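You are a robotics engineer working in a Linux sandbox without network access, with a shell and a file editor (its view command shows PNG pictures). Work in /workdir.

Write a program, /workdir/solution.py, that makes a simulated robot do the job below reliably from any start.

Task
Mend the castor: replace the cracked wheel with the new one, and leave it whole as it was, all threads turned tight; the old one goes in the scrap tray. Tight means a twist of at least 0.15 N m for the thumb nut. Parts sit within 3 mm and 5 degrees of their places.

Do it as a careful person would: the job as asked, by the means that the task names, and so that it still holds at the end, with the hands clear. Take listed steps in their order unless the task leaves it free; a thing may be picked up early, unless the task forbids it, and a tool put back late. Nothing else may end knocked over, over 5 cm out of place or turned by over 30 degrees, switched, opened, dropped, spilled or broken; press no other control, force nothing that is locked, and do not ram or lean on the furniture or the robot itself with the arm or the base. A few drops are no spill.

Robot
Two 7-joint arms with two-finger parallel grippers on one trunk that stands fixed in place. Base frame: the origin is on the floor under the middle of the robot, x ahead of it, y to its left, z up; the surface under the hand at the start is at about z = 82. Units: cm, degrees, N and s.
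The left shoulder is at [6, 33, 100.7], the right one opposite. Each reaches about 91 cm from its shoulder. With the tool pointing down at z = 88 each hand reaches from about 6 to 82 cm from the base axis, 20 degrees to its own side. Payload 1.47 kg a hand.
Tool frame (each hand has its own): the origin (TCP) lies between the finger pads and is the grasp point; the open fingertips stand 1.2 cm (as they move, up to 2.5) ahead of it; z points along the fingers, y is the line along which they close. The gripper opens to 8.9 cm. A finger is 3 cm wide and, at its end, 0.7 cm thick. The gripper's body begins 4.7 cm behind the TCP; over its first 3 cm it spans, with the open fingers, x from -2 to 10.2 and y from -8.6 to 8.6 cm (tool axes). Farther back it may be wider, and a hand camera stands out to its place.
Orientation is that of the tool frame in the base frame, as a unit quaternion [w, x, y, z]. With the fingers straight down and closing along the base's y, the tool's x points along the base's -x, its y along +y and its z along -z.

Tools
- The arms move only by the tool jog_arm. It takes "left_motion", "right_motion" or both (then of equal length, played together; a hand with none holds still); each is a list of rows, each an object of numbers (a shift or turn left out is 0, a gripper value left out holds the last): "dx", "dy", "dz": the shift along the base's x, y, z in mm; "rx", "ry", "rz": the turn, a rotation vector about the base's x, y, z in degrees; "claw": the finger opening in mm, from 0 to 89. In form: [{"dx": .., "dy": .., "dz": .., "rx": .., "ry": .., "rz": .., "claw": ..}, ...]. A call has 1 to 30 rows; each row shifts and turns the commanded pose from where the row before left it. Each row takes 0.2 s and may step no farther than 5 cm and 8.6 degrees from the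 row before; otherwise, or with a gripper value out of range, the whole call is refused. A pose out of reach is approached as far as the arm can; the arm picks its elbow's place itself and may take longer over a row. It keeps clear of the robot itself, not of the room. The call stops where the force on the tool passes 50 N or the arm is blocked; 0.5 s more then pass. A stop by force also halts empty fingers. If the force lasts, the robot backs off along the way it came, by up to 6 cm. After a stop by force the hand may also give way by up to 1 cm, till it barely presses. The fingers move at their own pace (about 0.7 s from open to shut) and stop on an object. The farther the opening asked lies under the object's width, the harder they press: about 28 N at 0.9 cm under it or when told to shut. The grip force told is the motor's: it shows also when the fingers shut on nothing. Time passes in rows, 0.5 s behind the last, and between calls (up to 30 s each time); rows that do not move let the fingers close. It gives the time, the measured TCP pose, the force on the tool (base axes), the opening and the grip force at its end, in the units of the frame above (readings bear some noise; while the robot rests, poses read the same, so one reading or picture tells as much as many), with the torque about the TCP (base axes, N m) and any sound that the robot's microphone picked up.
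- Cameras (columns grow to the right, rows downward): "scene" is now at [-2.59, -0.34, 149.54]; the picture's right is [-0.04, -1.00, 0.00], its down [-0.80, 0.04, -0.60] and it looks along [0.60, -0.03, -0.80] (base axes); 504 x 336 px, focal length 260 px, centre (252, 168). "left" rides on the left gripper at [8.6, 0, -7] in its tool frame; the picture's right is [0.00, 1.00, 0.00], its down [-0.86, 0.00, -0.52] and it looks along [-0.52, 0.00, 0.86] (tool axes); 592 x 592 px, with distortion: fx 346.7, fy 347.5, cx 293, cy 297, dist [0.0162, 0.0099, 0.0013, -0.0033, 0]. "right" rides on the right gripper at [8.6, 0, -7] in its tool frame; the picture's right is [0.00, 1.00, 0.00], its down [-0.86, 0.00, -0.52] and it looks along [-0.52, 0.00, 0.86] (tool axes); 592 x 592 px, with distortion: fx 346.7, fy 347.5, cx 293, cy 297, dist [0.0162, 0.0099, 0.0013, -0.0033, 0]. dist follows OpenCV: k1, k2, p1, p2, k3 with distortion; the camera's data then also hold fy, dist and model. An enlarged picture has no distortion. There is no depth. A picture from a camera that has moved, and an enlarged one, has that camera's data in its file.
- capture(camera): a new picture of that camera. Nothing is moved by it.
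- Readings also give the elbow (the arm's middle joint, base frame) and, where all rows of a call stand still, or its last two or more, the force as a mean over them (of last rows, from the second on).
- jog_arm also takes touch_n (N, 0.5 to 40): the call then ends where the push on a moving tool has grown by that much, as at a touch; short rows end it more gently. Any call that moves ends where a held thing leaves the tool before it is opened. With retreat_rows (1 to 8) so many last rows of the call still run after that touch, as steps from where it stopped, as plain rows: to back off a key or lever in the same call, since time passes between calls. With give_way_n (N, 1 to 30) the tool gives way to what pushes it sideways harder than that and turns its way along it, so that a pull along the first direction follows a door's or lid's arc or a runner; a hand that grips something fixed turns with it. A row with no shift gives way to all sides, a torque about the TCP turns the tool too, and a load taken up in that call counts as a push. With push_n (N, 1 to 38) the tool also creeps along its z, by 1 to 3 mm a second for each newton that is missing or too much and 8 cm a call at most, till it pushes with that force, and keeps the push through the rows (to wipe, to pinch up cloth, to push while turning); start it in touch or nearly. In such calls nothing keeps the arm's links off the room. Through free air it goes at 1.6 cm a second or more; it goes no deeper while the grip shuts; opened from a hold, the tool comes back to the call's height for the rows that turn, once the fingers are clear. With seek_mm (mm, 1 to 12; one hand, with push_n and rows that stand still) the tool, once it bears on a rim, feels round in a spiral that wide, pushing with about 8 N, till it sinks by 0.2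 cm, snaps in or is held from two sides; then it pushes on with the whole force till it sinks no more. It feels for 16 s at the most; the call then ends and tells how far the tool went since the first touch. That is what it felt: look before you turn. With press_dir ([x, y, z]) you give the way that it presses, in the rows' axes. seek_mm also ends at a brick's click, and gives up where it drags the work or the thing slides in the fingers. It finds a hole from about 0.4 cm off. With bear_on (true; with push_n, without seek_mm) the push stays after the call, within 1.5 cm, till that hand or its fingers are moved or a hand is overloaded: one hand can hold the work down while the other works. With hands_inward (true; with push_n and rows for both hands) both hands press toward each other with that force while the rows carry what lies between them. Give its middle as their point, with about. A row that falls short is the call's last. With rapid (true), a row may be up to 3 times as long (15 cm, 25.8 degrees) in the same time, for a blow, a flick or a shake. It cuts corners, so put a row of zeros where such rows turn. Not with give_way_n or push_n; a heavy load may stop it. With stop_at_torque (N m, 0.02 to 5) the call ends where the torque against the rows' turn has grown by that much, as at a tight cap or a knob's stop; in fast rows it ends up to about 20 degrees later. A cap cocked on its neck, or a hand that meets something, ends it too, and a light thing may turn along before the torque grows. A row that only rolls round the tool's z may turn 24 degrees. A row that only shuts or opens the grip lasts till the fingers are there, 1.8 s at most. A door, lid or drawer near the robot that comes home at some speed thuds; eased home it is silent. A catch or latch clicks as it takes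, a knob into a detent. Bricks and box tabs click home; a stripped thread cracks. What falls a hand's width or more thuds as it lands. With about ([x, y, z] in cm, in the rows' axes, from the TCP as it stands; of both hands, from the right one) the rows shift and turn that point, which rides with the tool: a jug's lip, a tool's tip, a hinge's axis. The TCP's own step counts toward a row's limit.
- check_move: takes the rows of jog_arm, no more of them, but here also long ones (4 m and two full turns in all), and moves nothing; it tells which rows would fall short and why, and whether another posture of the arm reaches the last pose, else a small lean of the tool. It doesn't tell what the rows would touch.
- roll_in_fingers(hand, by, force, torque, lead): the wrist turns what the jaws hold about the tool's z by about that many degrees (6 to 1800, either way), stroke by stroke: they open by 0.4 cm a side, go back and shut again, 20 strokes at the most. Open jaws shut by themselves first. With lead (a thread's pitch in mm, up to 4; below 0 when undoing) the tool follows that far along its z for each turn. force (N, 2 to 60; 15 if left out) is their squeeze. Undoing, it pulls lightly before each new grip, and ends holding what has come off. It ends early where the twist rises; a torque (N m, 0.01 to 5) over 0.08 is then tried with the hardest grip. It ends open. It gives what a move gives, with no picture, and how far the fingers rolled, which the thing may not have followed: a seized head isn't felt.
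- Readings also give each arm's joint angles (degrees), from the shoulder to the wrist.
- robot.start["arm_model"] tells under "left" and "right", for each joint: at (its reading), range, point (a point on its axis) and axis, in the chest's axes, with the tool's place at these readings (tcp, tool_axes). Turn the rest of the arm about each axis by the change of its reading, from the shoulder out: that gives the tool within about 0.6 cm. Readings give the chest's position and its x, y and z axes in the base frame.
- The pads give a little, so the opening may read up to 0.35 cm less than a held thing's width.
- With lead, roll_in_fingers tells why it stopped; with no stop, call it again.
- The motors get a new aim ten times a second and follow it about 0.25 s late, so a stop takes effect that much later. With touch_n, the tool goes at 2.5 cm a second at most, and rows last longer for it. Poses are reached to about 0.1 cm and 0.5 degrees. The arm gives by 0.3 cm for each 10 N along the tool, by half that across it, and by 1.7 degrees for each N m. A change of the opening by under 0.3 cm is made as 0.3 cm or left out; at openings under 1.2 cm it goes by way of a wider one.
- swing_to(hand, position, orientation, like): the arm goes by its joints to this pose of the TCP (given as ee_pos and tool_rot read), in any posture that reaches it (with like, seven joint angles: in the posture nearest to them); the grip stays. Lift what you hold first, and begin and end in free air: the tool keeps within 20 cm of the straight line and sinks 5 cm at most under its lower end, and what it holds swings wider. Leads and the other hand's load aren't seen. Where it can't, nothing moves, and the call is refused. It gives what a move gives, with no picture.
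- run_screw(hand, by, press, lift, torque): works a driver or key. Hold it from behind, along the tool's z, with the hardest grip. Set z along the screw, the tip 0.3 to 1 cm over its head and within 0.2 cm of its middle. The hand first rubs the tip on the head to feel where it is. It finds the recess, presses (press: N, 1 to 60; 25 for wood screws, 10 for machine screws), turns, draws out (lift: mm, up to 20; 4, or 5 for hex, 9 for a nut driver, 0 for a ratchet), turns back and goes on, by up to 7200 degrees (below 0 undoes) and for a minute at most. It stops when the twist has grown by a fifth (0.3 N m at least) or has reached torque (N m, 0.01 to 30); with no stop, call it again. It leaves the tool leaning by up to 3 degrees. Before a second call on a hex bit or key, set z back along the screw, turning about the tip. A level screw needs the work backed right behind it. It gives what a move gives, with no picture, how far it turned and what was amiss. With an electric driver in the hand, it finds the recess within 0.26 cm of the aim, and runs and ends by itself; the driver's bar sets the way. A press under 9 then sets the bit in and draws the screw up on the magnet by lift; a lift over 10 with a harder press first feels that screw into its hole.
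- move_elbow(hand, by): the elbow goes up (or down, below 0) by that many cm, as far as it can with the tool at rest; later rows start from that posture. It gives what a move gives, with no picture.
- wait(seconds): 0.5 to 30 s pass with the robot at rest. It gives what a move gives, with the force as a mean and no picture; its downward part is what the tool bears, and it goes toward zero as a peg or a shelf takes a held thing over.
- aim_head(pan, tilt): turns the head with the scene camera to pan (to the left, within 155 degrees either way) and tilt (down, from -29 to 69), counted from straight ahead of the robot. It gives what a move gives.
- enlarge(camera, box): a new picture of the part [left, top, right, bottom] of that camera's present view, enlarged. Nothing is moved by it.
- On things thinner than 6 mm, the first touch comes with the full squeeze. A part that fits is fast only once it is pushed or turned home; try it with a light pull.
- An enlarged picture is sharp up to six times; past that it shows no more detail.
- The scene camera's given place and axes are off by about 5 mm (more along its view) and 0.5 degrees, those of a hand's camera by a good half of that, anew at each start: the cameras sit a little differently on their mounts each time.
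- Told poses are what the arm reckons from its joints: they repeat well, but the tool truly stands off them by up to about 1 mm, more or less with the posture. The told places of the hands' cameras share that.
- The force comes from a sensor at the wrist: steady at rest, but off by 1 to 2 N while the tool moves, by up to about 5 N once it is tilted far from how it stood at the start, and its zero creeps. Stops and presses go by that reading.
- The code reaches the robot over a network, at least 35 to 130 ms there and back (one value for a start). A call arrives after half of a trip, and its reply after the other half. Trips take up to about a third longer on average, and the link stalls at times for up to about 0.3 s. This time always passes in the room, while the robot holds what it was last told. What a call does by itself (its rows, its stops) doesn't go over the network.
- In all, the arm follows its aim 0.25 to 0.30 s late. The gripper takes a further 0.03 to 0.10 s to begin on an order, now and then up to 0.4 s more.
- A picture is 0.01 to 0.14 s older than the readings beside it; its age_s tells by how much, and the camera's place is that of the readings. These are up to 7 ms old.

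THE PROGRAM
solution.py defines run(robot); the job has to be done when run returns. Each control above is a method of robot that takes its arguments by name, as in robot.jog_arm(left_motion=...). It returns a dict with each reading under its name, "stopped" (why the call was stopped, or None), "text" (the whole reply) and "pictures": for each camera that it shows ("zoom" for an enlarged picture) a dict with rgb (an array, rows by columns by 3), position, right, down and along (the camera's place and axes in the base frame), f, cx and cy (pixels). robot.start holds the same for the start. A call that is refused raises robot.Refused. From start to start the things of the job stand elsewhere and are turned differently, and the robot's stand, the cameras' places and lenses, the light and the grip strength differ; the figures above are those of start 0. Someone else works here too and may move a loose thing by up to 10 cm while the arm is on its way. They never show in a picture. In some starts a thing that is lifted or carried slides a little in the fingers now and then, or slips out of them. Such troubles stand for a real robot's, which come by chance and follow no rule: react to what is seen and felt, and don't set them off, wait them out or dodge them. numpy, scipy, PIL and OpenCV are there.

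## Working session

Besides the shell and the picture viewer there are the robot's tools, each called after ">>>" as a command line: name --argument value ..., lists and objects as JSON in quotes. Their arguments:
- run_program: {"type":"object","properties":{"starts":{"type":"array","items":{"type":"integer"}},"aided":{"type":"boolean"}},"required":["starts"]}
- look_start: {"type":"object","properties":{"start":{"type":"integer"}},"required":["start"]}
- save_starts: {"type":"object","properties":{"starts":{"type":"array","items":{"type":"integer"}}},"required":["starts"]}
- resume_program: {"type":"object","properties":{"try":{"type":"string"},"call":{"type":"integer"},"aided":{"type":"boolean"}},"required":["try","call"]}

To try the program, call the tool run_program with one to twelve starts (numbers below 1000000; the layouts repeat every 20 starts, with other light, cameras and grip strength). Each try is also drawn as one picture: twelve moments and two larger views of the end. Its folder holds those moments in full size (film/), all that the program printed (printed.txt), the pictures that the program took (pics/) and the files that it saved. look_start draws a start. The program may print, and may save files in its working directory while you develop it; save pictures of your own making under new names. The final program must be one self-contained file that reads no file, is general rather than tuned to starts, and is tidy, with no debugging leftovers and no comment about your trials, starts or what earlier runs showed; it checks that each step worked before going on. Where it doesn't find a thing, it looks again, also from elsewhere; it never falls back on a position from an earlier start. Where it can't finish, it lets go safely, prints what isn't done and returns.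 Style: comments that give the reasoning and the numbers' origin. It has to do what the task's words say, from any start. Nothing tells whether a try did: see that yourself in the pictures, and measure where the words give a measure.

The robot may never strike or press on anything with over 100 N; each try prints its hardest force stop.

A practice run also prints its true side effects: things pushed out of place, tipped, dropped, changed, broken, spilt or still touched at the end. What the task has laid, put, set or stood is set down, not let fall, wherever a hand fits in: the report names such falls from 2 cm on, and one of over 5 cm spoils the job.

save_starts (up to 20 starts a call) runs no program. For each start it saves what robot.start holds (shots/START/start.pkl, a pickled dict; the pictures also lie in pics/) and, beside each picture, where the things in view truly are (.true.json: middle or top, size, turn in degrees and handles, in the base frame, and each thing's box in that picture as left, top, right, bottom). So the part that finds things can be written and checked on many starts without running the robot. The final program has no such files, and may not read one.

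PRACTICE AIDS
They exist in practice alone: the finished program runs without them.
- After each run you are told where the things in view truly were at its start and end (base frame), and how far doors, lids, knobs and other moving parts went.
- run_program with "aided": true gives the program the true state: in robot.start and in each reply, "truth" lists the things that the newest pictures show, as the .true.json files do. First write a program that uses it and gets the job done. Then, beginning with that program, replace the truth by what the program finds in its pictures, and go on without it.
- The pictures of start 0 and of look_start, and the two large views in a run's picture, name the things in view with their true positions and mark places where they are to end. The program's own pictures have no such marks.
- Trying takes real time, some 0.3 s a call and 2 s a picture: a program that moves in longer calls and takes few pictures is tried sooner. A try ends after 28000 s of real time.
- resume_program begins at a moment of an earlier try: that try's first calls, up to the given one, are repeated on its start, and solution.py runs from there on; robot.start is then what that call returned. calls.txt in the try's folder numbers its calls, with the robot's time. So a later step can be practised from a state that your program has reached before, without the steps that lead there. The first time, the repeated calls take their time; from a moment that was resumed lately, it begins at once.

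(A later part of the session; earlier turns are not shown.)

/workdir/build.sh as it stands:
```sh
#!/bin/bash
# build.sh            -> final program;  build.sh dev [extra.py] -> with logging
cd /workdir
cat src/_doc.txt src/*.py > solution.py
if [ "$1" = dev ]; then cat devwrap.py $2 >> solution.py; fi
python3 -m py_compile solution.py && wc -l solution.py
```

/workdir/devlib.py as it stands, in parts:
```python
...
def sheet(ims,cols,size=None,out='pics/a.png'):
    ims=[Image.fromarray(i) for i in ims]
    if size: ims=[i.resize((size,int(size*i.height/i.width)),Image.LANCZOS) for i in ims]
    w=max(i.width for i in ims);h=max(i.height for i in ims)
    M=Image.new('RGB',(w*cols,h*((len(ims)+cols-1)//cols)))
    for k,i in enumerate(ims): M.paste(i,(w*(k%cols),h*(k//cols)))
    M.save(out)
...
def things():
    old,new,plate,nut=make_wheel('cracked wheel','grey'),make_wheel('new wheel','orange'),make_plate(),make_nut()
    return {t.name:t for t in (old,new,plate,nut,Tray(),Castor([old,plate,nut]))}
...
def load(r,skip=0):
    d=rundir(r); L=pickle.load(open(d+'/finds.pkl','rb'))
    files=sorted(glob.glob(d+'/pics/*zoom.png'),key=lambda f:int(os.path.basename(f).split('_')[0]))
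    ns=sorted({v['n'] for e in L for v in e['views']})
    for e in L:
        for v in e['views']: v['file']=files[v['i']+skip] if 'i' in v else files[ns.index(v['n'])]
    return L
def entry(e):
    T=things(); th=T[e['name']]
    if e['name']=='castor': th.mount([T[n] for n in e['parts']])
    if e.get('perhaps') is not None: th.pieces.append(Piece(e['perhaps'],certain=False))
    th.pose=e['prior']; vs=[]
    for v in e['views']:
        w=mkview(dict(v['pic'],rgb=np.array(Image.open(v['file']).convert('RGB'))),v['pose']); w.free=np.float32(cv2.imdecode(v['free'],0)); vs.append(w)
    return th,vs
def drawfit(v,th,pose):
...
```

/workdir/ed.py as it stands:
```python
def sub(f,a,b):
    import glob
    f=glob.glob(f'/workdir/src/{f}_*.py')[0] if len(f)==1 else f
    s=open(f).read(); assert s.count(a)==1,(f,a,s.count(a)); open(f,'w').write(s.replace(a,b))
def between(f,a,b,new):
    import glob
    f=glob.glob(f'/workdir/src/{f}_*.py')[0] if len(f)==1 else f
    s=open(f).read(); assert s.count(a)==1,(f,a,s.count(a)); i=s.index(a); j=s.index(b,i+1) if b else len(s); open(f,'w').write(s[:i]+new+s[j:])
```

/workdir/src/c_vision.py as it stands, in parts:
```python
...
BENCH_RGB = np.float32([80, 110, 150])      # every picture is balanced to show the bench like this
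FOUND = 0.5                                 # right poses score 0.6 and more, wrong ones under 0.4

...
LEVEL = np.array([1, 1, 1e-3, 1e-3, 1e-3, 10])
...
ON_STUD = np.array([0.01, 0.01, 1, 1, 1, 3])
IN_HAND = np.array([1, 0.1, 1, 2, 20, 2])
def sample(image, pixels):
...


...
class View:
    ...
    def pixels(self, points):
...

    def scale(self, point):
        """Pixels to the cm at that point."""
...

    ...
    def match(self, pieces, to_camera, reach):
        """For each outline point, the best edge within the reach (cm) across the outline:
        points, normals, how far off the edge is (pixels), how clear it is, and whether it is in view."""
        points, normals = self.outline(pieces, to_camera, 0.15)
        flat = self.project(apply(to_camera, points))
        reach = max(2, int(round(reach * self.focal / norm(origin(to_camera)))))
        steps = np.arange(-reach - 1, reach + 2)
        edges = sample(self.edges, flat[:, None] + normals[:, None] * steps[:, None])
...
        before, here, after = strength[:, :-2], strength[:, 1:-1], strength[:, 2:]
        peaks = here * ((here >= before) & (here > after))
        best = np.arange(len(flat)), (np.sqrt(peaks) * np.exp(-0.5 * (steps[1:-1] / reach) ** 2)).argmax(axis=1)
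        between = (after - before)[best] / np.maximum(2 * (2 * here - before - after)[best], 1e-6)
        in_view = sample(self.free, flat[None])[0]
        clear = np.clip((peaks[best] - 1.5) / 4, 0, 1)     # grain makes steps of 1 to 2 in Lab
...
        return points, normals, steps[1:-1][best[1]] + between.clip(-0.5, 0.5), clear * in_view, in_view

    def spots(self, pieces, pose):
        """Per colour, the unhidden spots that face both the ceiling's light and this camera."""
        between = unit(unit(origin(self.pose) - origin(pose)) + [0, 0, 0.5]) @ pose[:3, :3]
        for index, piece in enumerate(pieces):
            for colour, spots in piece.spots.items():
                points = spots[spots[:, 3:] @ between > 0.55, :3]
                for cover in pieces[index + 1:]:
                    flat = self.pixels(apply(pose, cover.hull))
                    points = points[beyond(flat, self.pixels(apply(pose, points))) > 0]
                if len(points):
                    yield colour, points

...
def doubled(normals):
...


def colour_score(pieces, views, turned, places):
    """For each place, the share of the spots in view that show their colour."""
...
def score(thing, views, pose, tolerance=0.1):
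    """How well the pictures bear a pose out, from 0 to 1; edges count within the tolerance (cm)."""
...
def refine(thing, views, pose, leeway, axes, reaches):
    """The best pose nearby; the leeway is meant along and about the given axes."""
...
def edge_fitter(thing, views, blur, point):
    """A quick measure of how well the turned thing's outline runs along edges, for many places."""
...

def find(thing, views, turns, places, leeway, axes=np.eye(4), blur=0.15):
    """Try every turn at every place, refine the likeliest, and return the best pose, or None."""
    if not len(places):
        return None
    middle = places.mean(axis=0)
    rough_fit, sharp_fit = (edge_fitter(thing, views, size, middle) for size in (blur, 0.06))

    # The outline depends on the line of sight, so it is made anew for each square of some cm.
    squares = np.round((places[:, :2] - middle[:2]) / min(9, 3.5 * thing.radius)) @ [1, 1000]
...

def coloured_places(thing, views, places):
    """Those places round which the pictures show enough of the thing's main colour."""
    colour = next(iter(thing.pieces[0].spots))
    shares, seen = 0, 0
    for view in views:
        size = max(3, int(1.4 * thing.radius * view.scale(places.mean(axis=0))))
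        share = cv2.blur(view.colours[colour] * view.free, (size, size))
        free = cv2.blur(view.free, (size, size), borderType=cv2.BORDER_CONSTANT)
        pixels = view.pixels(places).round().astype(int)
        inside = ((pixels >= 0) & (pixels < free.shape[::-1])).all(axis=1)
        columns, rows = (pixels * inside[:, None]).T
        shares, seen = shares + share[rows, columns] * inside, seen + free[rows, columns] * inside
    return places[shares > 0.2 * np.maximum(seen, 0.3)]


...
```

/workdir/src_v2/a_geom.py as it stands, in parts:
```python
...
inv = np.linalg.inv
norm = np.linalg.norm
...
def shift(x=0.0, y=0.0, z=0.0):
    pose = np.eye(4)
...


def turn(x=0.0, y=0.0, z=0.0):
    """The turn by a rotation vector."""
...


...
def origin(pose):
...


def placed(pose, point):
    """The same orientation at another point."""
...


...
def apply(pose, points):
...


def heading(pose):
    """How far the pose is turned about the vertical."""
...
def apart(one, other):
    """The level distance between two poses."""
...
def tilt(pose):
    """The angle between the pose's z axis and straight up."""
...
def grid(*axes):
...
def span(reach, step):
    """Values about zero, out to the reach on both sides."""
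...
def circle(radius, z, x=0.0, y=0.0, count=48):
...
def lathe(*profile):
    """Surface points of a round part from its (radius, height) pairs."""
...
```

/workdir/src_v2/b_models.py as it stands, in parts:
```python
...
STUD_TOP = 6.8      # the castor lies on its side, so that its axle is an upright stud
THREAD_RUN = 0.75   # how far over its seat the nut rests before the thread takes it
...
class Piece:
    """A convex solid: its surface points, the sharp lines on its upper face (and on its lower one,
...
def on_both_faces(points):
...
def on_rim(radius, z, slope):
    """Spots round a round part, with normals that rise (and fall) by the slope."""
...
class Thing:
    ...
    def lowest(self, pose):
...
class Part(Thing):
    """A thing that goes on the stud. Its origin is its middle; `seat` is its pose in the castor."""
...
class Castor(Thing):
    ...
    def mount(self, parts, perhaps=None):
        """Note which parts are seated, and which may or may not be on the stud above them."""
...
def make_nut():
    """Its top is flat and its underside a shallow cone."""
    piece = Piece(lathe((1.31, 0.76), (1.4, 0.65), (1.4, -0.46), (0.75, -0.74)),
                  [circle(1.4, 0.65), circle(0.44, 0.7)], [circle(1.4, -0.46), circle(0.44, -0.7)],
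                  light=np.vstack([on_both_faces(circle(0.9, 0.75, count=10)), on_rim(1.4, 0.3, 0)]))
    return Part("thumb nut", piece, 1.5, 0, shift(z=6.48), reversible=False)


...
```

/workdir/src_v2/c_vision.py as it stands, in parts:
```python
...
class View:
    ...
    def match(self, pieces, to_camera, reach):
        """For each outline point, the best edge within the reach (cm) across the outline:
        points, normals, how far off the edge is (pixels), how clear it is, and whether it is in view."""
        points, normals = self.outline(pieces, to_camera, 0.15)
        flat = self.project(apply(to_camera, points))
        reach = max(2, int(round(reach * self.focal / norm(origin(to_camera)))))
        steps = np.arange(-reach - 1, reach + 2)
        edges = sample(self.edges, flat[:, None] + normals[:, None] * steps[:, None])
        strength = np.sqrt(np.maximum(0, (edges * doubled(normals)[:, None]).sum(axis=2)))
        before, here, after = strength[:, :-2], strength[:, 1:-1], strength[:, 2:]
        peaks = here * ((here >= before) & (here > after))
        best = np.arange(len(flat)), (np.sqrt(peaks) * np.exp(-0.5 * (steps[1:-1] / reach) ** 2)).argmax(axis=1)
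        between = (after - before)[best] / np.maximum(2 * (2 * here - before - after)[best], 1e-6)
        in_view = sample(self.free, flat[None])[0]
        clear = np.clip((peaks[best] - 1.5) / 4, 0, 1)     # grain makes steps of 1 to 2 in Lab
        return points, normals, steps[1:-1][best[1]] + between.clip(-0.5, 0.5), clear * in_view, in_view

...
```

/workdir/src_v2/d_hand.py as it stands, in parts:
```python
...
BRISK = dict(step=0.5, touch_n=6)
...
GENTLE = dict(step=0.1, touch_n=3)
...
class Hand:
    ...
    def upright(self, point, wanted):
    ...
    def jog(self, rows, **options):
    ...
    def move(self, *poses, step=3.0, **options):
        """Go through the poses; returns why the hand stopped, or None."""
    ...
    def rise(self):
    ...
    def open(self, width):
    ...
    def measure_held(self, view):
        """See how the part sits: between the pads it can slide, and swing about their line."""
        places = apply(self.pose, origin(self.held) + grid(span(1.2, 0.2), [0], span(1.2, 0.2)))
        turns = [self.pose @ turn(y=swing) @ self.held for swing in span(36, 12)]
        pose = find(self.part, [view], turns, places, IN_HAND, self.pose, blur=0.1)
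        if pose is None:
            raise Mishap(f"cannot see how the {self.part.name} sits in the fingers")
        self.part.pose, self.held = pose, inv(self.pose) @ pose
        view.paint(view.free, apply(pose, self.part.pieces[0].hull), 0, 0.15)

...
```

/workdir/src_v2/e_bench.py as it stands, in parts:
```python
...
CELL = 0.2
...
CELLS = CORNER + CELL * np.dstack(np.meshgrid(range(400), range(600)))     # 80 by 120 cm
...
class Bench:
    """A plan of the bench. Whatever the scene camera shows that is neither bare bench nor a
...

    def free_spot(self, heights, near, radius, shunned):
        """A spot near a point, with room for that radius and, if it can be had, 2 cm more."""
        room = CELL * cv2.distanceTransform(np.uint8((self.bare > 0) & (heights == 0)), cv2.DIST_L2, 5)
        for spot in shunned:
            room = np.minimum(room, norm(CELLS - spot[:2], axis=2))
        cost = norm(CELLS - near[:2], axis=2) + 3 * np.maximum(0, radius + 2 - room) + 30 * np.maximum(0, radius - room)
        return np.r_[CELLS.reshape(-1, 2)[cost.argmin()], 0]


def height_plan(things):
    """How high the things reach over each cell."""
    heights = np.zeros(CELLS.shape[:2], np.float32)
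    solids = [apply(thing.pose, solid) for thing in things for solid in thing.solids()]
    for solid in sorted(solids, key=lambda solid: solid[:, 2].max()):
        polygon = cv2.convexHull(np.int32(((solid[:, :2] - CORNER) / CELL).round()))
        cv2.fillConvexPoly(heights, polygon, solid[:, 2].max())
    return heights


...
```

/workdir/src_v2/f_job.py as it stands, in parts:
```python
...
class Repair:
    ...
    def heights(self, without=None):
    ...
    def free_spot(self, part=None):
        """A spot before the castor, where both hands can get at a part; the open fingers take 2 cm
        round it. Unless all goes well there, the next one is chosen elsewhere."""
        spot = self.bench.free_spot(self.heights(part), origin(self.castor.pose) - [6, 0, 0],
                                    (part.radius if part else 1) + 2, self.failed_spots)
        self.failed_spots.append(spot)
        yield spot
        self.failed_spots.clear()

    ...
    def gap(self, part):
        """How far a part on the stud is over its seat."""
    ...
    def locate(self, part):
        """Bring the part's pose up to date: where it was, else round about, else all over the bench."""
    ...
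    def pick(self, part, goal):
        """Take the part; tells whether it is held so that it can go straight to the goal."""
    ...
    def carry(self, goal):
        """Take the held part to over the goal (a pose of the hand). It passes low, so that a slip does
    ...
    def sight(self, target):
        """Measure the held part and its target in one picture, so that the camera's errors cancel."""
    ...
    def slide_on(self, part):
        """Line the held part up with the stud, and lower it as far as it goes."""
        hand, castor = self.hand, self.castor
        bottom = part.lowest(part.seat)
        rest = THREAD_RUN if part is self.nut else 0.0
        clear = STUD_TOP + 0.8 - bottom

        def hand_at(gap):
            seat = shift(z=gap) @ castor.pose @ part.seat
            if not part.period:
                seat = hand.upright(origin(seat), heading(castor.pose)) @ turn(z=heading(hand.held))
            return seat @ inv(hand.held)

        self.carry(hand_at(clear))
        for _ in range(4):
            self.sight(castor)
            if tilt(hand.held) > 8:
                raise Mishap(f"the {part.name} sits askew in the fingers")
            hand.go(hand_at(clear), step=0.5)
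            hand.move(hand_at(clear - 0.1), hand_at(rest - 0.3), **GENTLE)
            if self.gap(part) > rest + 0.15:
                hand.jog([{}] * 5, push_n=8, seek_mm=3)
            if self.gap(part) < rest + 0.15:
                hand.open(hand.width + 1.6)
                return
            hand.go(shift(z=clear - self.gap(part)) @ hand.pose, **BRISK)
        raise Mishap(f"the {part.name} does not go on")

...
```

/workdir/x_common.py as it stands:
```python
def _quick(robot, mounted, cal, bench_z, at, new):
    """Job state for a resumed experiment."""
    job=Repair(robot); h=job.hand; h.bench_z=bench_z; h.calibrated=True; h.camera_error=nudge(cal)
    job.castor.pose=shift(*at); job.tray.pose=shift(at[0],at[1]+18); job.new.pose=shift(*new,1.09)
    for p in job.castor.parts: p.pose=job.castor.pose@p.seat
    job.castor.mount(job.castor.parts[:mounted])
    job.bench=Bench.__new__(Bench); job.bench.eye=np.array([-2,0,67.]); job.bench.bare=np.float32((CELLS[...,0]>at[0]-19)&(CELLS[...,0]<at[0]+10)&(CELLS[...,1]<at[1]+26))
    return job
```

```bash
cd /workdir && nproc && python3 - <<'E'
exec(open('ed.py').read())
if 'agreement' not in open('src/c_vision.py').read():
    sub('c','''        strength = np.sqrt(np.maximum(0, (edges * doubled(normals)[:, None]).sum(axis=2)))
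''','''        along = (edges * doubled(normals)[:, None]).sum(axis=2)
        strength = np.sqrt(np.maximum(0, along))
''')
    sub('c','''        return points, normals, steps[1:-1][best[1]] + between.clip(-0.5, 0.5), clear * in_view, in_view''',
'''        agreement = (along.sum(axis=1) / (norm(edges, axis=2).sum(axis=1) + 1e-6)).clip(0, 1)    # low on a mesh
        self.agreement = agreement
        return points, normals, steps[1:-1][best[1]] + between.clip(-0.5, 0.5), clear * in_view, in_view''')
E
cat > t12.py <<'E'
exec(open('devlib.py').read())
import collections, multiprocessing as mp
cv2.setNumThreads(1)
def sc(thing,views,pose):
    on=np.zeros(4); seen=count=0
    for view in views:
        P,N,off,clear,iv=view.match(thing.pieces,inv(view.pose)@pose,.12); a=view.agreement
        s=view.scale(origin(pose)); w=clear*np.exp(-(off/max(1.8,.1*s))**2)
        flat=view.pixels(apply(pose,P))[None]; out=[w.sum(),(w*a).sum()]
        for r in (.08,.15):
            g=max(2,r*s); E=view.edges; E=E/np.sqrt(norm(E,axis=2,keepdims=True)+30)
            b=(sample(cv2.GaussianBlur(E,(0,0),g),flat)[0]*doubled(N)).sum(1)/(sample(cv2.GaussianBlur(norm(E,axis=2),(0,0),g),flat)[0]+1e-6)
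            out.append((w*(b/.6).clip(0,1)).sum())
        on+=out; seen+=iv.sum(); count+=len(off)
    colour=colour_score(thing.pieces,views,pose,origin(pose)[None])[0]
    return on/max(seen,.3*count)*min(1,colour/.8)
def job(a):
    r,skip=a; out=[]
    for e in load(r,skip):
        if e['pose'] is None: continue
        th,vs=entry(e); kind='scene' if e['views'][0]['n']<9 and not skip else e['kind']
        false=e['name']=='thumb nut' and e['true'] and e['true']['centre'][2]<50
        if kind=='free': kind+='-wide' if vs[0].scale(origin(e['pose']))<30 else '-close'
        if skip and not kind.startswith('free'): continue
        out.append((('FALSE' if false else e['name'],str(kind)),sc(th,vs,e['pose'])))
    return out
D=collections.defaultdict(list)
with mp.Pool(4) as p:
    for o in p.map(job,[('29_17',0),('29_11',0),('29_12',0),('29_15',0),('29_16',0),('28_3',1),('23_3',0)]):
        for k,v in o: D[k].append(v)
for k in sorted(D): A=np.array(D[k]); print(f'{k[0]:14}{k[1]:11}',len(A),'max' if k[0]=='FALSE' else 'min',(A.max(0) if k[0]=='FALSE' else A.min(0)).round(2),'med',np.median(A,0).round(2))
E
time python3 t12.py
```

```text
2
FALSE         free-close  2 max [0.63 0.34 0.38 0.36] med [0.62 0.32 0.36 0.35]
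FALSE         free-wide   5 max [0.59 0.5  0.51 0.51] med [0.53 0.44 0.47 0.47]
FALSE         level       4 max [0.55 0.45 0.48 0.48] med [0.52 0.43 0.48 0.47]
castor        None        30 min [0.74 0.7  0.73 0.72] med [0.84 0.78 0.82 0.81]
castor        level       108 min [0.83 0.78 0.81 0.79] med [0.9  0.85 0.89 0.87]
castor        scene       6 min [0.71 0.58 0.6  0.6 ] med [0.77 0.61 0.63 0.63]
cover plate   hand        5 min [0.93 0.83 0.91 0.82] med [0.96 0.86 0.94 0.85]
cover plate   level       15 min [0.95 0.91 0.95 0.93] med [0.97 0.94 0.97 0.96]
cover plate   stud        15 min [0.75 0.64 0.69 0.64] med [0.82 0.71 0.78 0.73]
cracked wheel free-close  2 min [0.85 0.74 0.76 0.71] med [0.87 0.78 0.8  0.75]
cracked wheel free-wide   2 min [0.81 0.7  0.75 0.74] med [0.82 0.73 0.77 0.76]
cracked wheel hand        5 min [0.86 0.76 0.82 0.79] med [0.9  0.79 0.84 0.79]
cracked wheel level       10 min [0.84 0.76 0.78 0.74] med [0.91 0.85 0.87 0.83]
cracked wheel stud        11 min [0.77 0.65 0.71 0.64] med [0.82 0.71 0.75 0.69]
new wheel     hand        5 min [0.91 0.86 0.91 0.89] med [0.93 0.88 0.93 0.92]
new wheel     level       10 min [0.92 0.91 0.92 0.92] med [0.94 0.93 0.94 0.94]
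new wheel     scene       5 min [0.71 0.67 0.67 0.67] med [0.74 0.71 0.7  0.7 ]
new wheel     stud        5 min [0.83 0.81 0.82 0.81] med [0.86 0.85 0.86 0.86]
scrap tray    level       21 min [0.74 0.7  0.73 0.73] med [0.97 0.94 0.97 0.97]
scrap tray    scene       5 min [0.66 0.61 0.66 0.66] med [0.92 0.87 0.92 0.92]
thumb nut     free-close  5 min [0.77 0.63 0.68 0.62] med [0.93 0.89 0.93 0.93]
thumb nut     free-wide   4 min [0.66 0.52 0.6  0.58] med [0.74 0.67 0.72 0.71]
thumb nut     hand        4 min [0.89 0.7  0.79 0.71] med [0.93 0.73 0.82 0.74]
thumb nut     level       16 min [0.79 0.59 0.71 0.62] med [0.95 0.92 0.95 0.95]
thumb nut     scene       1 min [0.97 0.93 0.96 0.96] med [0.97 0.93 0.96 0.96]
thumb nut     stud        57 min [0.94 0.88 0.93 0.9 ] med [0.97 0.91 0.96 0.95]
real	0m21.057s
user	0m37.481s
sys	0m1.111s
```

```bash
cd /workdir && python3 - <<'E'
exec(open('ed.py').read())
between('c','        clear = np.clip((peaks[best] - 1.5) / 4, 0, 1)','    def spots(self','''
        # Grain makes steps of 1 to 2 in Lab; a mesh makes strong ones, but in all directions.
        agreement = along.sum(axis=1) / (norm(edges, axis=2).sum(axis=1) + 1e-6)
        clear = np.clip((peaks[best] - 1.5) / 4, 0, 1) * agreement.clip(0, 1)
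        return points, normals, steps[1:-1][best[1]] + between.clip(-0.5, 0.5), clear * in_view, in_view

''')
sub('c',"FOUND = 0.5                                 # right poses score 0.6 and more, wrong ones under 0.4",
        "FOUND = 0.45                                # seen closely, right poses score 0.6 and more, lookalikes 0.35")
between('c','def find(thing, views, turns','def coloured_places','''def guesses(thing, views, turns, places, blur):
    """Try every turn at every place; returns the likely poses, the best first."""
    middle = places.mean(axis=0)
    edge_fit = edge_fitter(thing, views, blur, middle)

    # The outline depends on the line of sight, so it is made anew for each square of some cm.
    squares = np.round((places[:, :2] - middle[:2]) / min(9, 3.5 * thing.radius)) @ [1, 1000]
    rated = []
    for here, turned in itertools.product([places[squares == square] for square in np.unique(squares)], turns):
        here = here[here[:, 2] + thing.lowest(placed(turned, 0)) > -0.4]
        colour = colour_score(thing.pieces, views, turned, here) if len(here) else np.zeros(0)
        here, colour = here[colour > 0.5], colour[colour > 0.5]
        if len(here):
            fit = edge_fit(turned, here) * colour
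            rated.append((fit.max(), placed(turned, here[fit.argmax()])))
    return [pose for _, pose in sorted(rated, key=lambda guess: -guess[0])]


def find(thing, views, turns, places, leeway, axes=np.eye(4), blur=0.15):
    """Refine the likeliest of these turns and places, and return the best pose, or None."""
    if not len(places):
        return None
    sharp_fit = edge_fitter(thing, views, 0.06, places.mean(axis=0))
    free_axes = axes[:3, :3].T[leeway[:3] >= 1]
    nearby = grid(*[span(0.9, 0.15)] * len(free_axes)) @ free_axes
    tried, best, best_score = [], None, FOUND

    def consider(pose):
        nonlocal best, best_score
        pose = refine(thing, views, pose, leeway, axes, (0.15, 0.12, 0.08))
        rating = score(thing, views, pose)
        if rating > best_score:
            best, best_score = pose, rating

    for guess in guesses(thing, views, turns, places, blur):
        if len(tried) == 30 or best_score > 0.8:
            break
        near = [other for other in tried if apart(guess, other) < 2]    # a lookalike must not use up the tries
        if len(near) < 4 and not any(norm((guess - other) * [1, 1, 1, 0.5]) < 0.7 for other in near):
            tried.append(guess)
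            pose = refine(thing, views, guess, leeway, axes, (0.4, 0.3, 0.2))
            consider(pose)

            # Parallel edges make false fits some mm beside the true one, hence a second, sharp search.
            consider(shift(*nearby[sharp_fit(pose, origin(pose) + nearby).argmax()]) @ pose)

    # A bevel shows two edges, and the inner one may be the stronger.
    if best is not None:
        for axis, side in itertools.product(free_axes, (-0.25, 0.25)):
            consider(shift(*side * axis) @ best)
    return best


''')
between('b','    piece = Piece(lathe((1.31, 0.76)','    return Part("thumb nut"','''    piece = Piece(lathe((1.31, 0.76), (1.41, 0.66), (1.41, -0.46), (0.75, -0.74)),
                  [circle(1.41, 0.66), circle(0.435, 0.7)], [circle(1.41, -0.46), circle(0.435, -0.7)],
                  light=np.vstack([on_both_faces(circle(0.9, 0.75, count=10)), on_rim(1.4, 0.3, 0)]))
''')
E
cat > t13.py <<'E'
# re-run logged finds with the present code
exec(open('devlib.py').read())
import collections, multiprocessing as mp
cv2.setNumThreads(1)
K=dict(level=LEVEL,stud=ON_STUD,hand=IN_HAND)
def job(r):
    out=[]
    for e in load(r):
        if e['pose'] is None or e['places'] is None or e['turns'] is None or e['kind'] not in K or not e['true'] or e['views'][0]['n']<9: continue
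        th,vs=entry(e); t=time.process_time(); p=find(th,vs,e['turns'],e['places'],K[e['kind']],*e['a'],**e['k']); t=time.process_time()-t
        if p is None: print('NONE',r,e['name'],e['views'][0]['n'],e['true']['centre']); continue
        m=apply(p,np.array([1.,0,3.4])) if th.name=='castor' else apply(p,np.array([0,0,1.25])) if th.name=='scrap tray' else origin(p)
        out.append(((e['name'],e['kind']),np.r_[score(th,vs,p),m-e['true']['centre']+[0,0,82],t]))
    return out
D=collections.defaultdict(list)
with mp.Pool(2) as p:
    for o in p.map(job,[f"{r}_{d.split('start')[1]}" for r in sys.argv[1:] for d in glob.glob(f'runs/{int(r):03d}_*')]):
        for k,v in o: D[k].append(v)
for k in sorted(D): A=np.array(D[k]); print(f'{k[0]:14}{k[1]:6}',len(A),f'min {A[:,0].min():.2f} med {np.median(A[:,0]):.2f} mean',A[:,1:4].mean(0).round(2),'sd',A[:,1:4].std(0).round(2),'max',abs(A[:,1:4]).max(0).round(2),f't{A[:,4].mean():.2f}')
E
time python3 t13.py 29
```

```text
NONE 29_17 thumb nut 279 [38.2, -45.5, 1.3]
castor        level  251 min 0.77 med 0.85 mean [ 0.02 -0.01  0.  ] sd [0.05 0.05 0.  ] max [0.13 0.15 0.  ] t0.26
cover plate   hand   12 min 0.83 med 0.85 mean [-0.02 -0.01  0.04] sd [0.05 0.05 0.03] max [0.07 0.1  0.08] t0.10
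cover plate   level  38 min 0.86 med 0.94 mean [-0.03 -0.02  0.  ] sd [0.05 0.06 0.  ] max [0.14 0.19 0.  ] t0.13
cover plate   stud   36 min 0.64 med 0.71 mean [-0.01 -0.01  0.04] sd [0.04 0.04 0.04] max [0.09 0.13 0.11] t0.09
cracked wheel hand   12 min 0.76 med 0.79 mean [-0.    0.01  0.04] sd [0.06 0.05 0.03] max [0.13 0.09 0.08] t0.14
cracked wheel level  24 min 0.76 med 0.86 mean [-0.04 -0.02 -0.01] sd [0.05 0.04 0.01] max [0.12 0.11 0.02] t0.12
cracked wheel stud   25 min 0.65 med 0.71 mean [ 0.01  0.   -0.03] sd [0.06 0.04 0.01] max [0.12 0.08 0.05] t0.09
new wheel     hand   12 min 0.85 med 0.87 mean [ 0.04 -0.02  0.01] sd [0.05 0.05 0.02] max [0.1  0.07 0.05] t0.11
new wheel     level  24 min 0.90 med 0.93 mean [-0.02 -0.02 -0.01] sd [0.05 0.06 0.  ] max [0.13 0.16 0.01] t0.12
new wheel     stud   12 min 0.80 med 0.84 mean [ 0.03 -0.01 -0.07] sd [0.06 0.04 0.04] max [0.13 0.08 0.11] t0.09
scrap tray    level  49 min 0.69 med 0.93 mean [ 0.02 -0.    0.05] sd [0.05 0.04 0.  ] max [0.13 0.11 0.05] t0.11
thumb nut     hand   11 min 0.70 med 0.75 mean [-0.02 -0.02  0.03] sd [0.04 0.05 0.04] max [0.1  0.09 0.09] t0.13
thumb nut     level  36 min 0.85 med 0.90 mean [-0.03 -0.01  0.05] sd [0.04 0.04 0.  ] max [0.1  0.1  0.05] t0.11
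thumb nut     stud   139 min 0.88 med 0.92 mean [ 0.01 -0.01 -0.06] sd [0.04 0.05 0.04] max [0.12 0.12 0.15] t0.08
real	1m15.980s
user	2m22.668s
sys	0m5.560s
```

```bash
cd /workdir && grep -E "CAL|find (cover plate|thumb nut) \[level|#11[4-6] " runs/029_start9/log.txt | cut -c1-130; cat > x.py <<'E'
def _run(robot):
    job=_quick(robot,0,CAL,BZ,(43,-8.07),(43,-8)); h=job.hand; out=[]; castor=job.castor
    job.old.pose=shift(43,10,1.5); job.nut.pose=shift(*NUT,.75); job.plate.pose=shift(*PLATE,.4)
    h.part=job.new; h.held=shift(0,0,-1.35); h.empty_width=4.2; job.new.pose=h.pose@h.held
    for part in (job.new,job.plate,job.nut):
        if part is not job.new: job.locate(part); job.pick(part,castor.pose@part.seat)
        rest=THREAD_RUN if part is job.nut else 0.; clear=STUD_TOP+.8-part.lowest(part.seat)
        def hand_at(gap,off=(0,0)):
            seat=shift(*off,gap)@castor.pose@part.seat
            if not part.period: seat=h.upright(origin(seat),heading(castor.pose))@turn(z=heading(h.held))
            return seat@inv(h.held)
        job.carry(hand_at(clear)); job.sight(castor)
        for off in ((.1,0),(-.1,0),(0,.17),(0,-.17)):
            line=f'{part.name[:7]} {off}'
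            for name,opt in (('seek',dict(push_n=8,seek_mm=3)),('push',dict(push_n=10)),('give',dict(push_n=8,give_way_n=1))):
                before=castor.pose
                h.move(hand_at(clear,off),step=.5); h.move(hand_at(clear-.1,off),hand_at(rest-.3,off),**GENTLE)
                g0=job.gap(part)-rest; t=h.reply['time']
                if g0>.15: h.jog([{}]*(5 if name=='seek' else 15),**opt)
                g1=job.gap(part)-rest; t=h.reply['time']-t; ti=tilt(h.pose)
                h.move(shift(z=clear-job.gap(part))@h.pose,**BRISK); h.move(hand_at(clear),step=.5); job.sight(castor)
                line+=f' | {name} {g0:.2f}'+(f'>{g1:.2f} {t:.0f}s t{ti:.1f}' if g0>.15 else '')+f' d{apart(before,castor.pose):.2f}'
            out.append(line); open('traj.txt','w').write('\n'.join(map(str,out)))
        job.slide_on(part); castor.mount(castor.parts+[part])
    h.rise()
E
```

```text
  CAL right bench 81.991 [-0.36 -0.08 -0.24] [0.21 0.28 0.14] [42.93, -8.02, 0.0] h0.2 t0.0 ([44.0, -8.0, 85.4], -90.0)
  find thumb nut [level] v[65] n81: [32.76, -8.05, 0.75] h0.8 t0.0 s0.95 0.1s ERR [-0.04, -0.05, 0.05] dyaw 0.0 truetilt 0
  find cover plate [level] v[83] n49: [32.24, -18.36, 0.4] h1.0 t0.0 s0.97 0.1s ERR [-0.06, -0.06, -0.0] dyaw 0.0 truetilt 0
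  #114 t380 jog_ r n17 {'touch_n': 4} [40.14, -31.16, 84.44] h-2.6 t0.4 j7 -172.2 w7.37 g0.0 F[0.6, 0.2, -0.2]  
  #115 t380 jog_ r n1  [40.12, -31.16, 84.41] h-2.7 t0.4 j7 -172.2 w5.51 g28.1 F[-0.3, 0.0, 0.5]  
  #116 t385 jog_ r n21  [43.03, -8.09, 92.55] h0.6 t0.4 j7 -146.6 w5.51 g28.3 F[0.2, 0.3, -0.6]  
  find cover plate [level] v[127] n49: [32.26, -18.37, 0.4] h1.0 t0.0 s0.97 0.1s ERR [-0.04, -0.07, -0.0] dyaw 0.0 truetilt 0
  find cover plate [level] v[132] n49: [32.23, -18.36, 0.4] h1.0 t0.0 s0.98 0.1s ERR [-0.07, -0.06, 0.0] dyaw -0.0 truetilt 0
  find thumb nut [level] v[145] n81: [32.73, -8.04, 0.75] h1.4 t0.0 s0.94 0.1s ERR [-0.07, -0.04, 0.05] dyaw 0.0 truetilt 0
  find thumb nut [level] v[150] n80: [32.77, -8.02, 0.75] h2.8 t0.0 s0.98 0.1s ERR [-0.03, -0.02, 0.05] dyaw 0.0 truetilt 0
```

```bash
cd /workdir && (grep -q "^CAL=" x.py || echo 'CAL=[-0.36,-0.08,-0.24,0.21,0.28,0.14]; BZ=81.991; NUT=(32.76,-8.05); PLATE=(32.24,-18.36)' >> x.py) && ./build.sh dev "x_common.py x.py"
```

```text
1485 solution.py
```

>>> resume_program --try "029_start9" --call 116 --aided true

```text
start 9: the program ran to its end; ended at 866 s after 259 calls; force stops 0; side effects: none; picture: runs/032_start9/film.png
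truly, at the start (base frame, cm): wheel middle [40.2, -31.2, 83.1], turned -85.0 degrees; black cover plate middle [44.8, -8.0, 87.3], turned -90.0 degrees; thumb nut middle [43.0, -8.0, 88.5], turned -90.0 degrees; cracked wheel middle [43.0, -8.0, 85.8], turned -90.0 degrees; scrap top [43.0, 10.0, 82.4], turned -90.0 degrees; scrap tray middle [43.0, 10.0, 83.2], turned -90.0 degrees; castor housing middle [44.0, -8.0, 85.4], turned -90.0 degrees; pen pot middle [58.0, -4.0, 86.9], turned 90.0 degrees; silver binder clip arm middle [58.9, -32.3, 83.4], turned to -0.0 degrees (shut 0.0, open 30.0); black binder clip arm middle [57.1, -39.7, 83.4], turned to -0.0 degrees (shut 0.0, open 30.0); sharpener crank middle [68.0, 17.6, 93.2], turned to 0.0 degrees (shut 0.0, open 360.0); sponge middle [58.0, -20.0, 83.6]; silver binder clip middle [59.0, -33.2, 82.7], turned -170.0 degrees; black binder clip middle [56.3, -40.0, 82.7], turned 110.0 degrees; masking tape middle [60.0, -50.0, 83.2], turned 90.0 degrees; white marking chalk middle [67.8, -30.1, 82.3], turned 115.0 degrees
truly, at the end (base frame, cm): wheel middle [42.2, -8.6, 85.8], turned -77.0 degrees; black cover plate middle [43.9, -8.4, 87.3], turned -86.0 degrees; thumb nut middle [42.1, -8.6, 89.2], turned 76.0 degrees; cracked wheel middle [43.1, 10.0, 83.5], turned -94.0 degrees; scrap top [43.0, 10.0, 82.4], turned -90.0 degrees; castor housing middle [43.1, -8.5, 85.4], turned -86.0 degrees; pen pot middle [58.0, -4.0, 86.9], turned 90.0 degrees; scrap tray middle [43.0, 10.0, 83.2], turned -90.0 degrees; sponge middle [58.0, -20.0, 83.6]; silver binder clip arm middle [58.9, -32.3, 83.4], turned to -0.0 degrees (shut 0.0, open 30.0); silver binder clip middle [59.0, -33.2, 82.7], turned -170.0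 degrees; white marking chalk middle [67.8, -30.1, 82.3], turned 115.0 degrees; sharpener crank middle [68.0, 17.6, 93.2], turned to 0.0 degrees (shut 0.0, open 360.0); red pencil middle [81.0, -10.0, 82.4], turned 158.0 degrees
truly, parts that move: silver binder clip arm turns from 0 (shut) to 30 (open) degrees: -0 at the start, -0 to -0 on the way, -0 at the end; black binder clip arm turns from 0 (shut) to 30 (open) degrees: -0 at the start, -0 to -0 on the way, -0 at the end; sharpener crank turns from 0 (shut) to 360 (open) degrees: 0 at the start, 0 to 0 on the way, 0 at the end
 DONE 0 
END robot time 866.0 calls 257 pics 46 cpu 21
```

```bash
cd /workdir && cat runs/032_start9/traj.txt
```

```text
new whe (0.1, 0) | seek 4.04>0.05 6s t0.3 d0.03 | push 4.04>4.00 4s t0.3 d0.02 | give 4.04>2.66 4s t0.2 d0.01
new whe (-0.1, 0) | seek 3.04>0.04 11s t0.5 d0.03 | push 2.98>0.03 4s t0.4 d0.03 | give 3.54>0.04 4s t0.1 d0.08
new whe (0, 0.17) | seek 3.99>0.04 5s t0.4 d0.02 | push 4.05>4.01 4s t0.3 d0.03 | give 4.03>1.51 4s t0.3 d0.01
new whe (0, -0.17) | seek 4.03>0.04 5s t0.3 d0.03 | push 4.02>1.03 4s t0.1 d0.05 | give 4.01>0.20 4s t0.5 d0.05
cover p (0.1, 0) | seek 1.91>0.79 5s t1.0 d0.03 | push 1.95>1.95 4s t0.7 d0.02 | give 1.96>1.90 4s t1.2 d0.01
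cover p (-0.1, 0) | seek 0.07 d0.01 | push 0.06 d0.02 | give 0.07 d0.02
cover p (0, 0.17) | seek 1.95>0.77 4s t1.0 d0.01 | push 1.87>0.83 4s t0.4 d0.02 | give 1.90>0.07 4s t1.1 d0.02
cover p (0, -0.17) | seek 1.79>0.02 6s t1.0 d0.04 | push 1.89>0.86 4s t0.6 d0.03 | give 1.85>0.78 4s t0.4 d0.02
thumb n (0.1, 0) | seek 0.29>-0.01 8s t0.5 d0.05 | push 0.51>0.50 4s t40.0 d0.12 | give 0.23>0.01 4s t0.4 d0.28
thumb n (-0.1, 0) | seek 0.06 d0.01 | push 0.05 d0.01 | give 0.06 d0.05
thumb n (0, 0.17) | seek 0.22>-0.03 8s t0.4 d0.05 | push 0.30>0.27 4s t0.9 d0.01 | give 0.33>0.03 4s t0.4 d0.33
thumb n (0, -0.17) | seek 0.26>0.00 6s t0.3 d0.06 | push 0.31>0.36 4s t0.6 d0.01 | give 0.06 d0.08
```

```bash
cd /workdir && grep -E "find thumb nut .hand" runs/032_start9/log.txt | cut -c1-130 | head -5; python3 - <<'E'
exec(open('devlib.py').read())
L=load('32_9',len(glob.glob('runs/032_start9/pics/*zoom.png'))-46); ims=[]
for e in [e for e in L if e['name']=='thumb nut' and e['kind']=='hand'][:3]:
    th,vs=entry(e); im=drawfit(vs[0],th,e['pose']); c=vs[0].pixels(origin(e['pose'])).astype(int); ims.append(im[max(0,c[1]-90):c[1]+90,c[0]-90:c[0]+90])
sheet(ims,3,400)
E
```

```text
  find thumb nut [hand] v[182] n169: [42.87, -8.24, 8.78] h2.1 t0.1 s0.83 0.1s ERR [-0.03, -0.04, -0.02] dyaw 0.0 truetilt 0
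  find thumb nut [hand] v[188] n169: [41.6, -8.23, 10.17] h1.4 t39.7 s0.75 0.2s ERR [-1.1, -0.03, 1.77] dyaw 0.0 truetilt 0
  find thumb nut [hand] v[194] n169: [44.77, -8.25, 7.77] h2.5 t40.2 s0.85 0.1s ERR [-0.03, 0.05, 0.07] dyaw 0.0 truetilt 40
  find thumb nut [hand] v[200] n169: [42.67, -8.24, 8.38] h2.4 t0.3 s0.77 0.1s ERR [-0.03, 0.06, -0.02] dyaw 0.0 truetilt 0
  find thumb nut [hand] v[205] n169: [42.68, -8.31, 8.34] h2.8 t0.4 s0.78 0.2s ERR [-0.12, -0.01, 0.04] dyaw 0.0 truetilt 0
```

View /workdir/pics/a.png

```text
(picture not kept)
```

```bash
cd /workdir && python3 - <<'E'
import re,glob,numpy as np
R=[]
for f in sorted(glob.glob('runs/01[89]_*/log.txt')+glob.glob('runs/029_*/log.txt')):
    h=None
    for l in open(f):
        if l.startswith('  held'): h=np.array(re.findall(r'-?\d+\.\d*',l),float)
        if l.startswith('  HELD'):
            v=np.array(re.findall(r'-?\d+\.\d*',l),float); R.append((f[5:16],(v[:3]-h).round(2),v[3:5]))
print(len(R))
for r in R:
    if abs(r[1]).max()>.25 or abs(r[2]).max()>1.5: print(*r)
E
grep -c "slides\|slid" runs/029_*/log.txt | grep -v ":0"; for r in 018_start0 018_start1 019_start* 029_start*; do for f in runs/$r/log.txt; do grep -B5 "is not between" $f | grep -E "^  #" | tail -2 | sed "s|^|${f:5:11}|" | cut -c1-110; done; done
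```

```text
81
018_start0/ [ 0.22  0.03 -0.18] [ 0.5 -2.6]
018_start1/ [ 0.25 -0.01 -0.23] [ 0.  -2.6]
019_start18 [ 0.02  0.03 -0.1 ] [  0.1 -38.9]
019_start18 [ 0.16  0.05 -0.01] [ 1.4 -2.7]
019_start2/ [ 0.27  0.   -0.18] [ 0.4 -2.3]
019_start3/ [ 0.18 -0.   -0.15] [-0.4 -2.2]
019_start4/ [ 0.17 -0.02 -0.16] [ 0.5 -2.7]
019_start5/ [ 0.25 -0.03 -0.13] [ 0.3 -1.7]
019_start6/ [ 0.24 -0.06 -0.21] [ 0.5 -2.1]
029_start15 [-0.12  0.01  0.19] [ 2.2 -0.6]
029_start19 [-0.1   0.05  0.12] [ 2.1 -0.1]
runs/029_start10/log.txt:3
runs/029_start11/log.txt:3
runs/029_start12/log.txt:3
runs/029_start13/log.txt:3
runs/029_start14/log.txt:3
runs/029_start15/log.txt:3
runs/029_start16/log.txt:3
runs/029_start17/log.txt:3
runs/029_start19/log.txt:3
runs/029_start7/log.txt:3
runs/029_start8/log.txt:3
runs/029_start9/log.txt:3
018_start0/  #129 t396 jog_ r n1  [37.36, -8.62, 84.4] h-0.2 t0.3 j7 -144.7 w5.0 g28.0 F[-1.1, -0.7, 0.9]  
018_start0/  #130 t398 jog_ r n17  [44.55, -2.54, 91.29] h-0.2 t0.3 j7 -132.8 w3.6 g0.0 F[-0.6, -0.6, 0.1] sto
019_start18  #212 t631 jog_ l n1  [43.73, -3.94, 84.58] h44.4 t0.2 j7 -90.3 w2.67 g27.8 F[-0.3, -0.1, -0.3]  
019_start18  #213 t632 jog_ l n12  [47.52, -2.46, 88.81] h44.4 t0.3 j7 -94.5 w1.4 g0.1 F[0.2, -0.2, -0.6] stop
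019_start3/  #214 t623 jog_ r n1  [36.86, 0.18, 84.41] h1.0 t0.3 j7 -128.7 w4.99 g27.8 F[-0.1, -0.8, -0.3]  
019_start3/  #215 t627 jog_ r n15  [49.71, -8.12, 92.39] h1.0 t0.3 j7 -147.7 w3.55 g0.0 F[0.0, -0.3, -0.8] sto
019_start4/  #71 t292 jog_ r n1  [54.63, -3.03, 89.33] h0.3 t0.4 j7 -135.9 w4.99 g27.8 F[0.1, 0.4, 0.3]  
019_start4/  #72 t294 jog_ r n6 {'touch_n': 6} [54.43, -2.35, 91.13] h0.6 t0.6 j7 -136.1 w3.6 g0.1 F[0.4, 0.4,
029_start11  #109 t416 jog_ r n1  [52.96, -3.01, 87.22] h0.3 t0.9 j7 -139.0 w5.6 g28.2 F[0.5, -0.6, -0.1]  
029_start11  #110 t419 jog_ r n10 {'touch_n': 6} [52.89, -3.05, 91.28] h0.3 t1.0 j7 -140.2 w4.2 g0.1 F[0.7, -0
029_start12  #95 t351 jog_ r n10 {'touch_n': 6} [38.01, -7.99, 92.03] h1.0 t0.6 j7 -143.8 w5.59 g27.4 F[0.5, 0
029_start12  #96 t353 jog_ r n16  [38.04, -2.54, 92.02] h1.0 t0.0 j7 -137.8 w4.2 g0.1 F[0.6, 0.3, -0.1] stoppe
029_start17  #167 t485 jog_ l n1  [38.07, 1.96, 84.79] h3.6 t0.4 j7 -127.9 w2.79 g27.7 F[-0.3, 0.8, 0.5]  
029_start17  #168 t488 jog_ l n12  [47.89, 1.98, 92.82] h0.2 t0.4 j7 -137.7 w1.45 g0.0 F[-0.2, 0.4, 0.4] stopp
```

```bash
cd /workdir && python3 - <<'E'
exec(open('ed.py').read())
sub('d',"for swing in span(36, 12)]","for swing in span(10, 10)]")
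sub('f','''                hand.jog([{}] * 5, push_n=8, seek_mm=3)
''','''                # Feel round for the bore only on the stud's tip; lower down, that would drag the housing.
                seek = {"seek_mm": 3} if part.lowest(part.pose) > STUD_TOP - 0.4 else {}
                hand.jog([{}] * 15, push_n=8, **seek)
''')
between('e','    def free_spot(self, heights, near, radius, shunned):','def height_plan','''    def free_spot(self, heights, near, radius, shunned):
        """A spot near a point, with room for that radius. If they can be had, it has 2 cm more,
        and 10 cm from the edge and the clutter, for a part that rolls."""
        def room_in(free):
            return CELL * cv2.distanceTransform(np.uint8(free), cv2.DIST_L2, 5)

        room = room_in((self.bare > 0) & (heights == 0))
        for spot in shunned:
            room = np.minimum(room, norm(CELLS - spot[:2], axis=2))
        cost = (norm(CELLS - near[:2], axis=2) + 30 * np.maximum(0, radius - room)
                + 3 * np.maximum(0, radius + 2 - room) + 3 * np.maximum(0, 10 - room_in(self.bare)))
        return np.r_[CELLS.reshape(-1, 2)[cost.argmin()], 0]


''')
sub('f','''        """A spot before the castor, where both hands can get at a part; the open fingers take 2 cm
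        round it. Unless all goes well there, the next one is chosen elsewhere."""
        spot = self.bench.free_spot(self.heights(part), origin(self.castor.pose) - [6, 0, 0],''','''        """A spot by the castor, rather on the robot's side; the open fingers take 2 cm round a
        part. Unless all goes well there, the next one is chosen elsewhere."""
        spot = self.bench.free_spot(self.heights(part), origin(self.castor.pose) - [6, 0, 0],''')
E
cat > t14.py <<'E'
exec(open('devlib.py').read())
ims=[]
for d in sorted(glob.glob('runs/019_*')+glob.glob('runs/029_*')):
    L=pickle.load(open(d+'/finds.pkl','rb')); T=things()
    for n in ('castor','scrap tray','new wheel'): T[n].pose=[e for e in L if e['name']==n][0]['pose']
    b=Bench.__new__(Bench); b.bare=np.float32(cv2.imread(d+'/plan.png')[::-1,::-1].transpose(1,0,2)[...,0]>100)
    th=[T[n] for n in ('castor','scrap tray','new wheel')]; c=origin(T['castor'].pose); out=[]
    for n in ('thumb nut','cover plate'):
        s=b.free_spot(height_plan(th),c-[6,0,0],T[n].radius+2,[]); T[n].pose=shift(*s[:2],.7); th.append(T[n])
        out.append(((s-c)[:2].round().tolist(),round(norm(s[:2]-[6,33])),round(norm(s[:2]-[6,-33]))))
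    hand=open(d+'/log.txt').read().split('CAL ')[1][0]
    print(d[9:],hand,(origin(T['new wheel'].pose)-c)[:2].round(),out)
    ims.append(np.uint8(np.dstack([b.bare*0,height_plan(th)*25+80*(height_plan(th)>0),b.bare*160])).transpose(1,0,2)[::-1,::-1][60:360,100:].copy())
sheet(ims[::3],3,400)
E
python3 t14.py
```

```text
start18 r [  4. -14.] [([-12.0, 0.0], 48, 49), ([-8.0, -7.0], 56, 47)]
start2 r [  4. -15.] [([-9.0, -0.0], 55, 35), ([-9.0, -12.0], 65, 30)]
start3 r [ -6. -13.] [([-8.0, 0.0], 53, 42), ([-10.0, 8.0], 46, 46)]
start4 r [  5. -12.] [([-9.0, 0.0], 53, 48), ([-9.0, -12.0], 62, 42)]
start5 r [ -0. -14.] [([-8.0, -0.0], 44, 37), ([-8.0, -10.0], 52, 30)]
start6 r [  3. -19.] [([-8.0, -0.0], 46, 42), ([-8.0, -13.0], 56, 34)]
start10 l [  3. -12.] [([-8.0, -1.0], 39, 42), ([-8.0, -13.0], 49, 33)]
start11 r [ -7. -26.] [([-8.0, -0.0], 53, 49), ([-9.0, -12.0], 62, 43)]
start12 r [ -0. -21.] [([-8.0, 0.0], 47, 35), ([-8.0, -13.0], 58, 27)]
start13 l [  1. -14.] [([-8.0, -1.0], 40, 42), ([-8.0, -11.0], 49, 34)]
start14 l [ -4. -15.] [([-9.0, -0.0], 43, 45), ([-10.0, -8.0], 48, 39)]
start15 r [ -1. -13.] [([-9.0, -0.0], 49, 43), ([-9.0, -10.0], 56, 37)]
start16 l [ -2. -13.] [([-8.0, -0.0], 35, 46), ([-10.0, 8.0], 28, 53)]
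start17 l [  0. -12.] [([-8.0, 0.0], 45, 48), ([-9.0, -10.0], 53, 41)]
start19 r [ -4. -13.] [([-8.0, 1.0], 47, 35), ([-10.0, -7.0], 53, 28)]
start7 r [  4. -14.] [([-8.0, -0.0], 49, 45), ([-8.0, -13.0], 59, 38)]
start8 r [  4. -21.] [([-8.0, -1.0], 50, 52), ([-8.0, -13.0], 58, 45)]
start9 r [ -3. -23.] [([-8.0, 1.0], 49, 39), ([-8.0, -13.0], 60, 31)]
```

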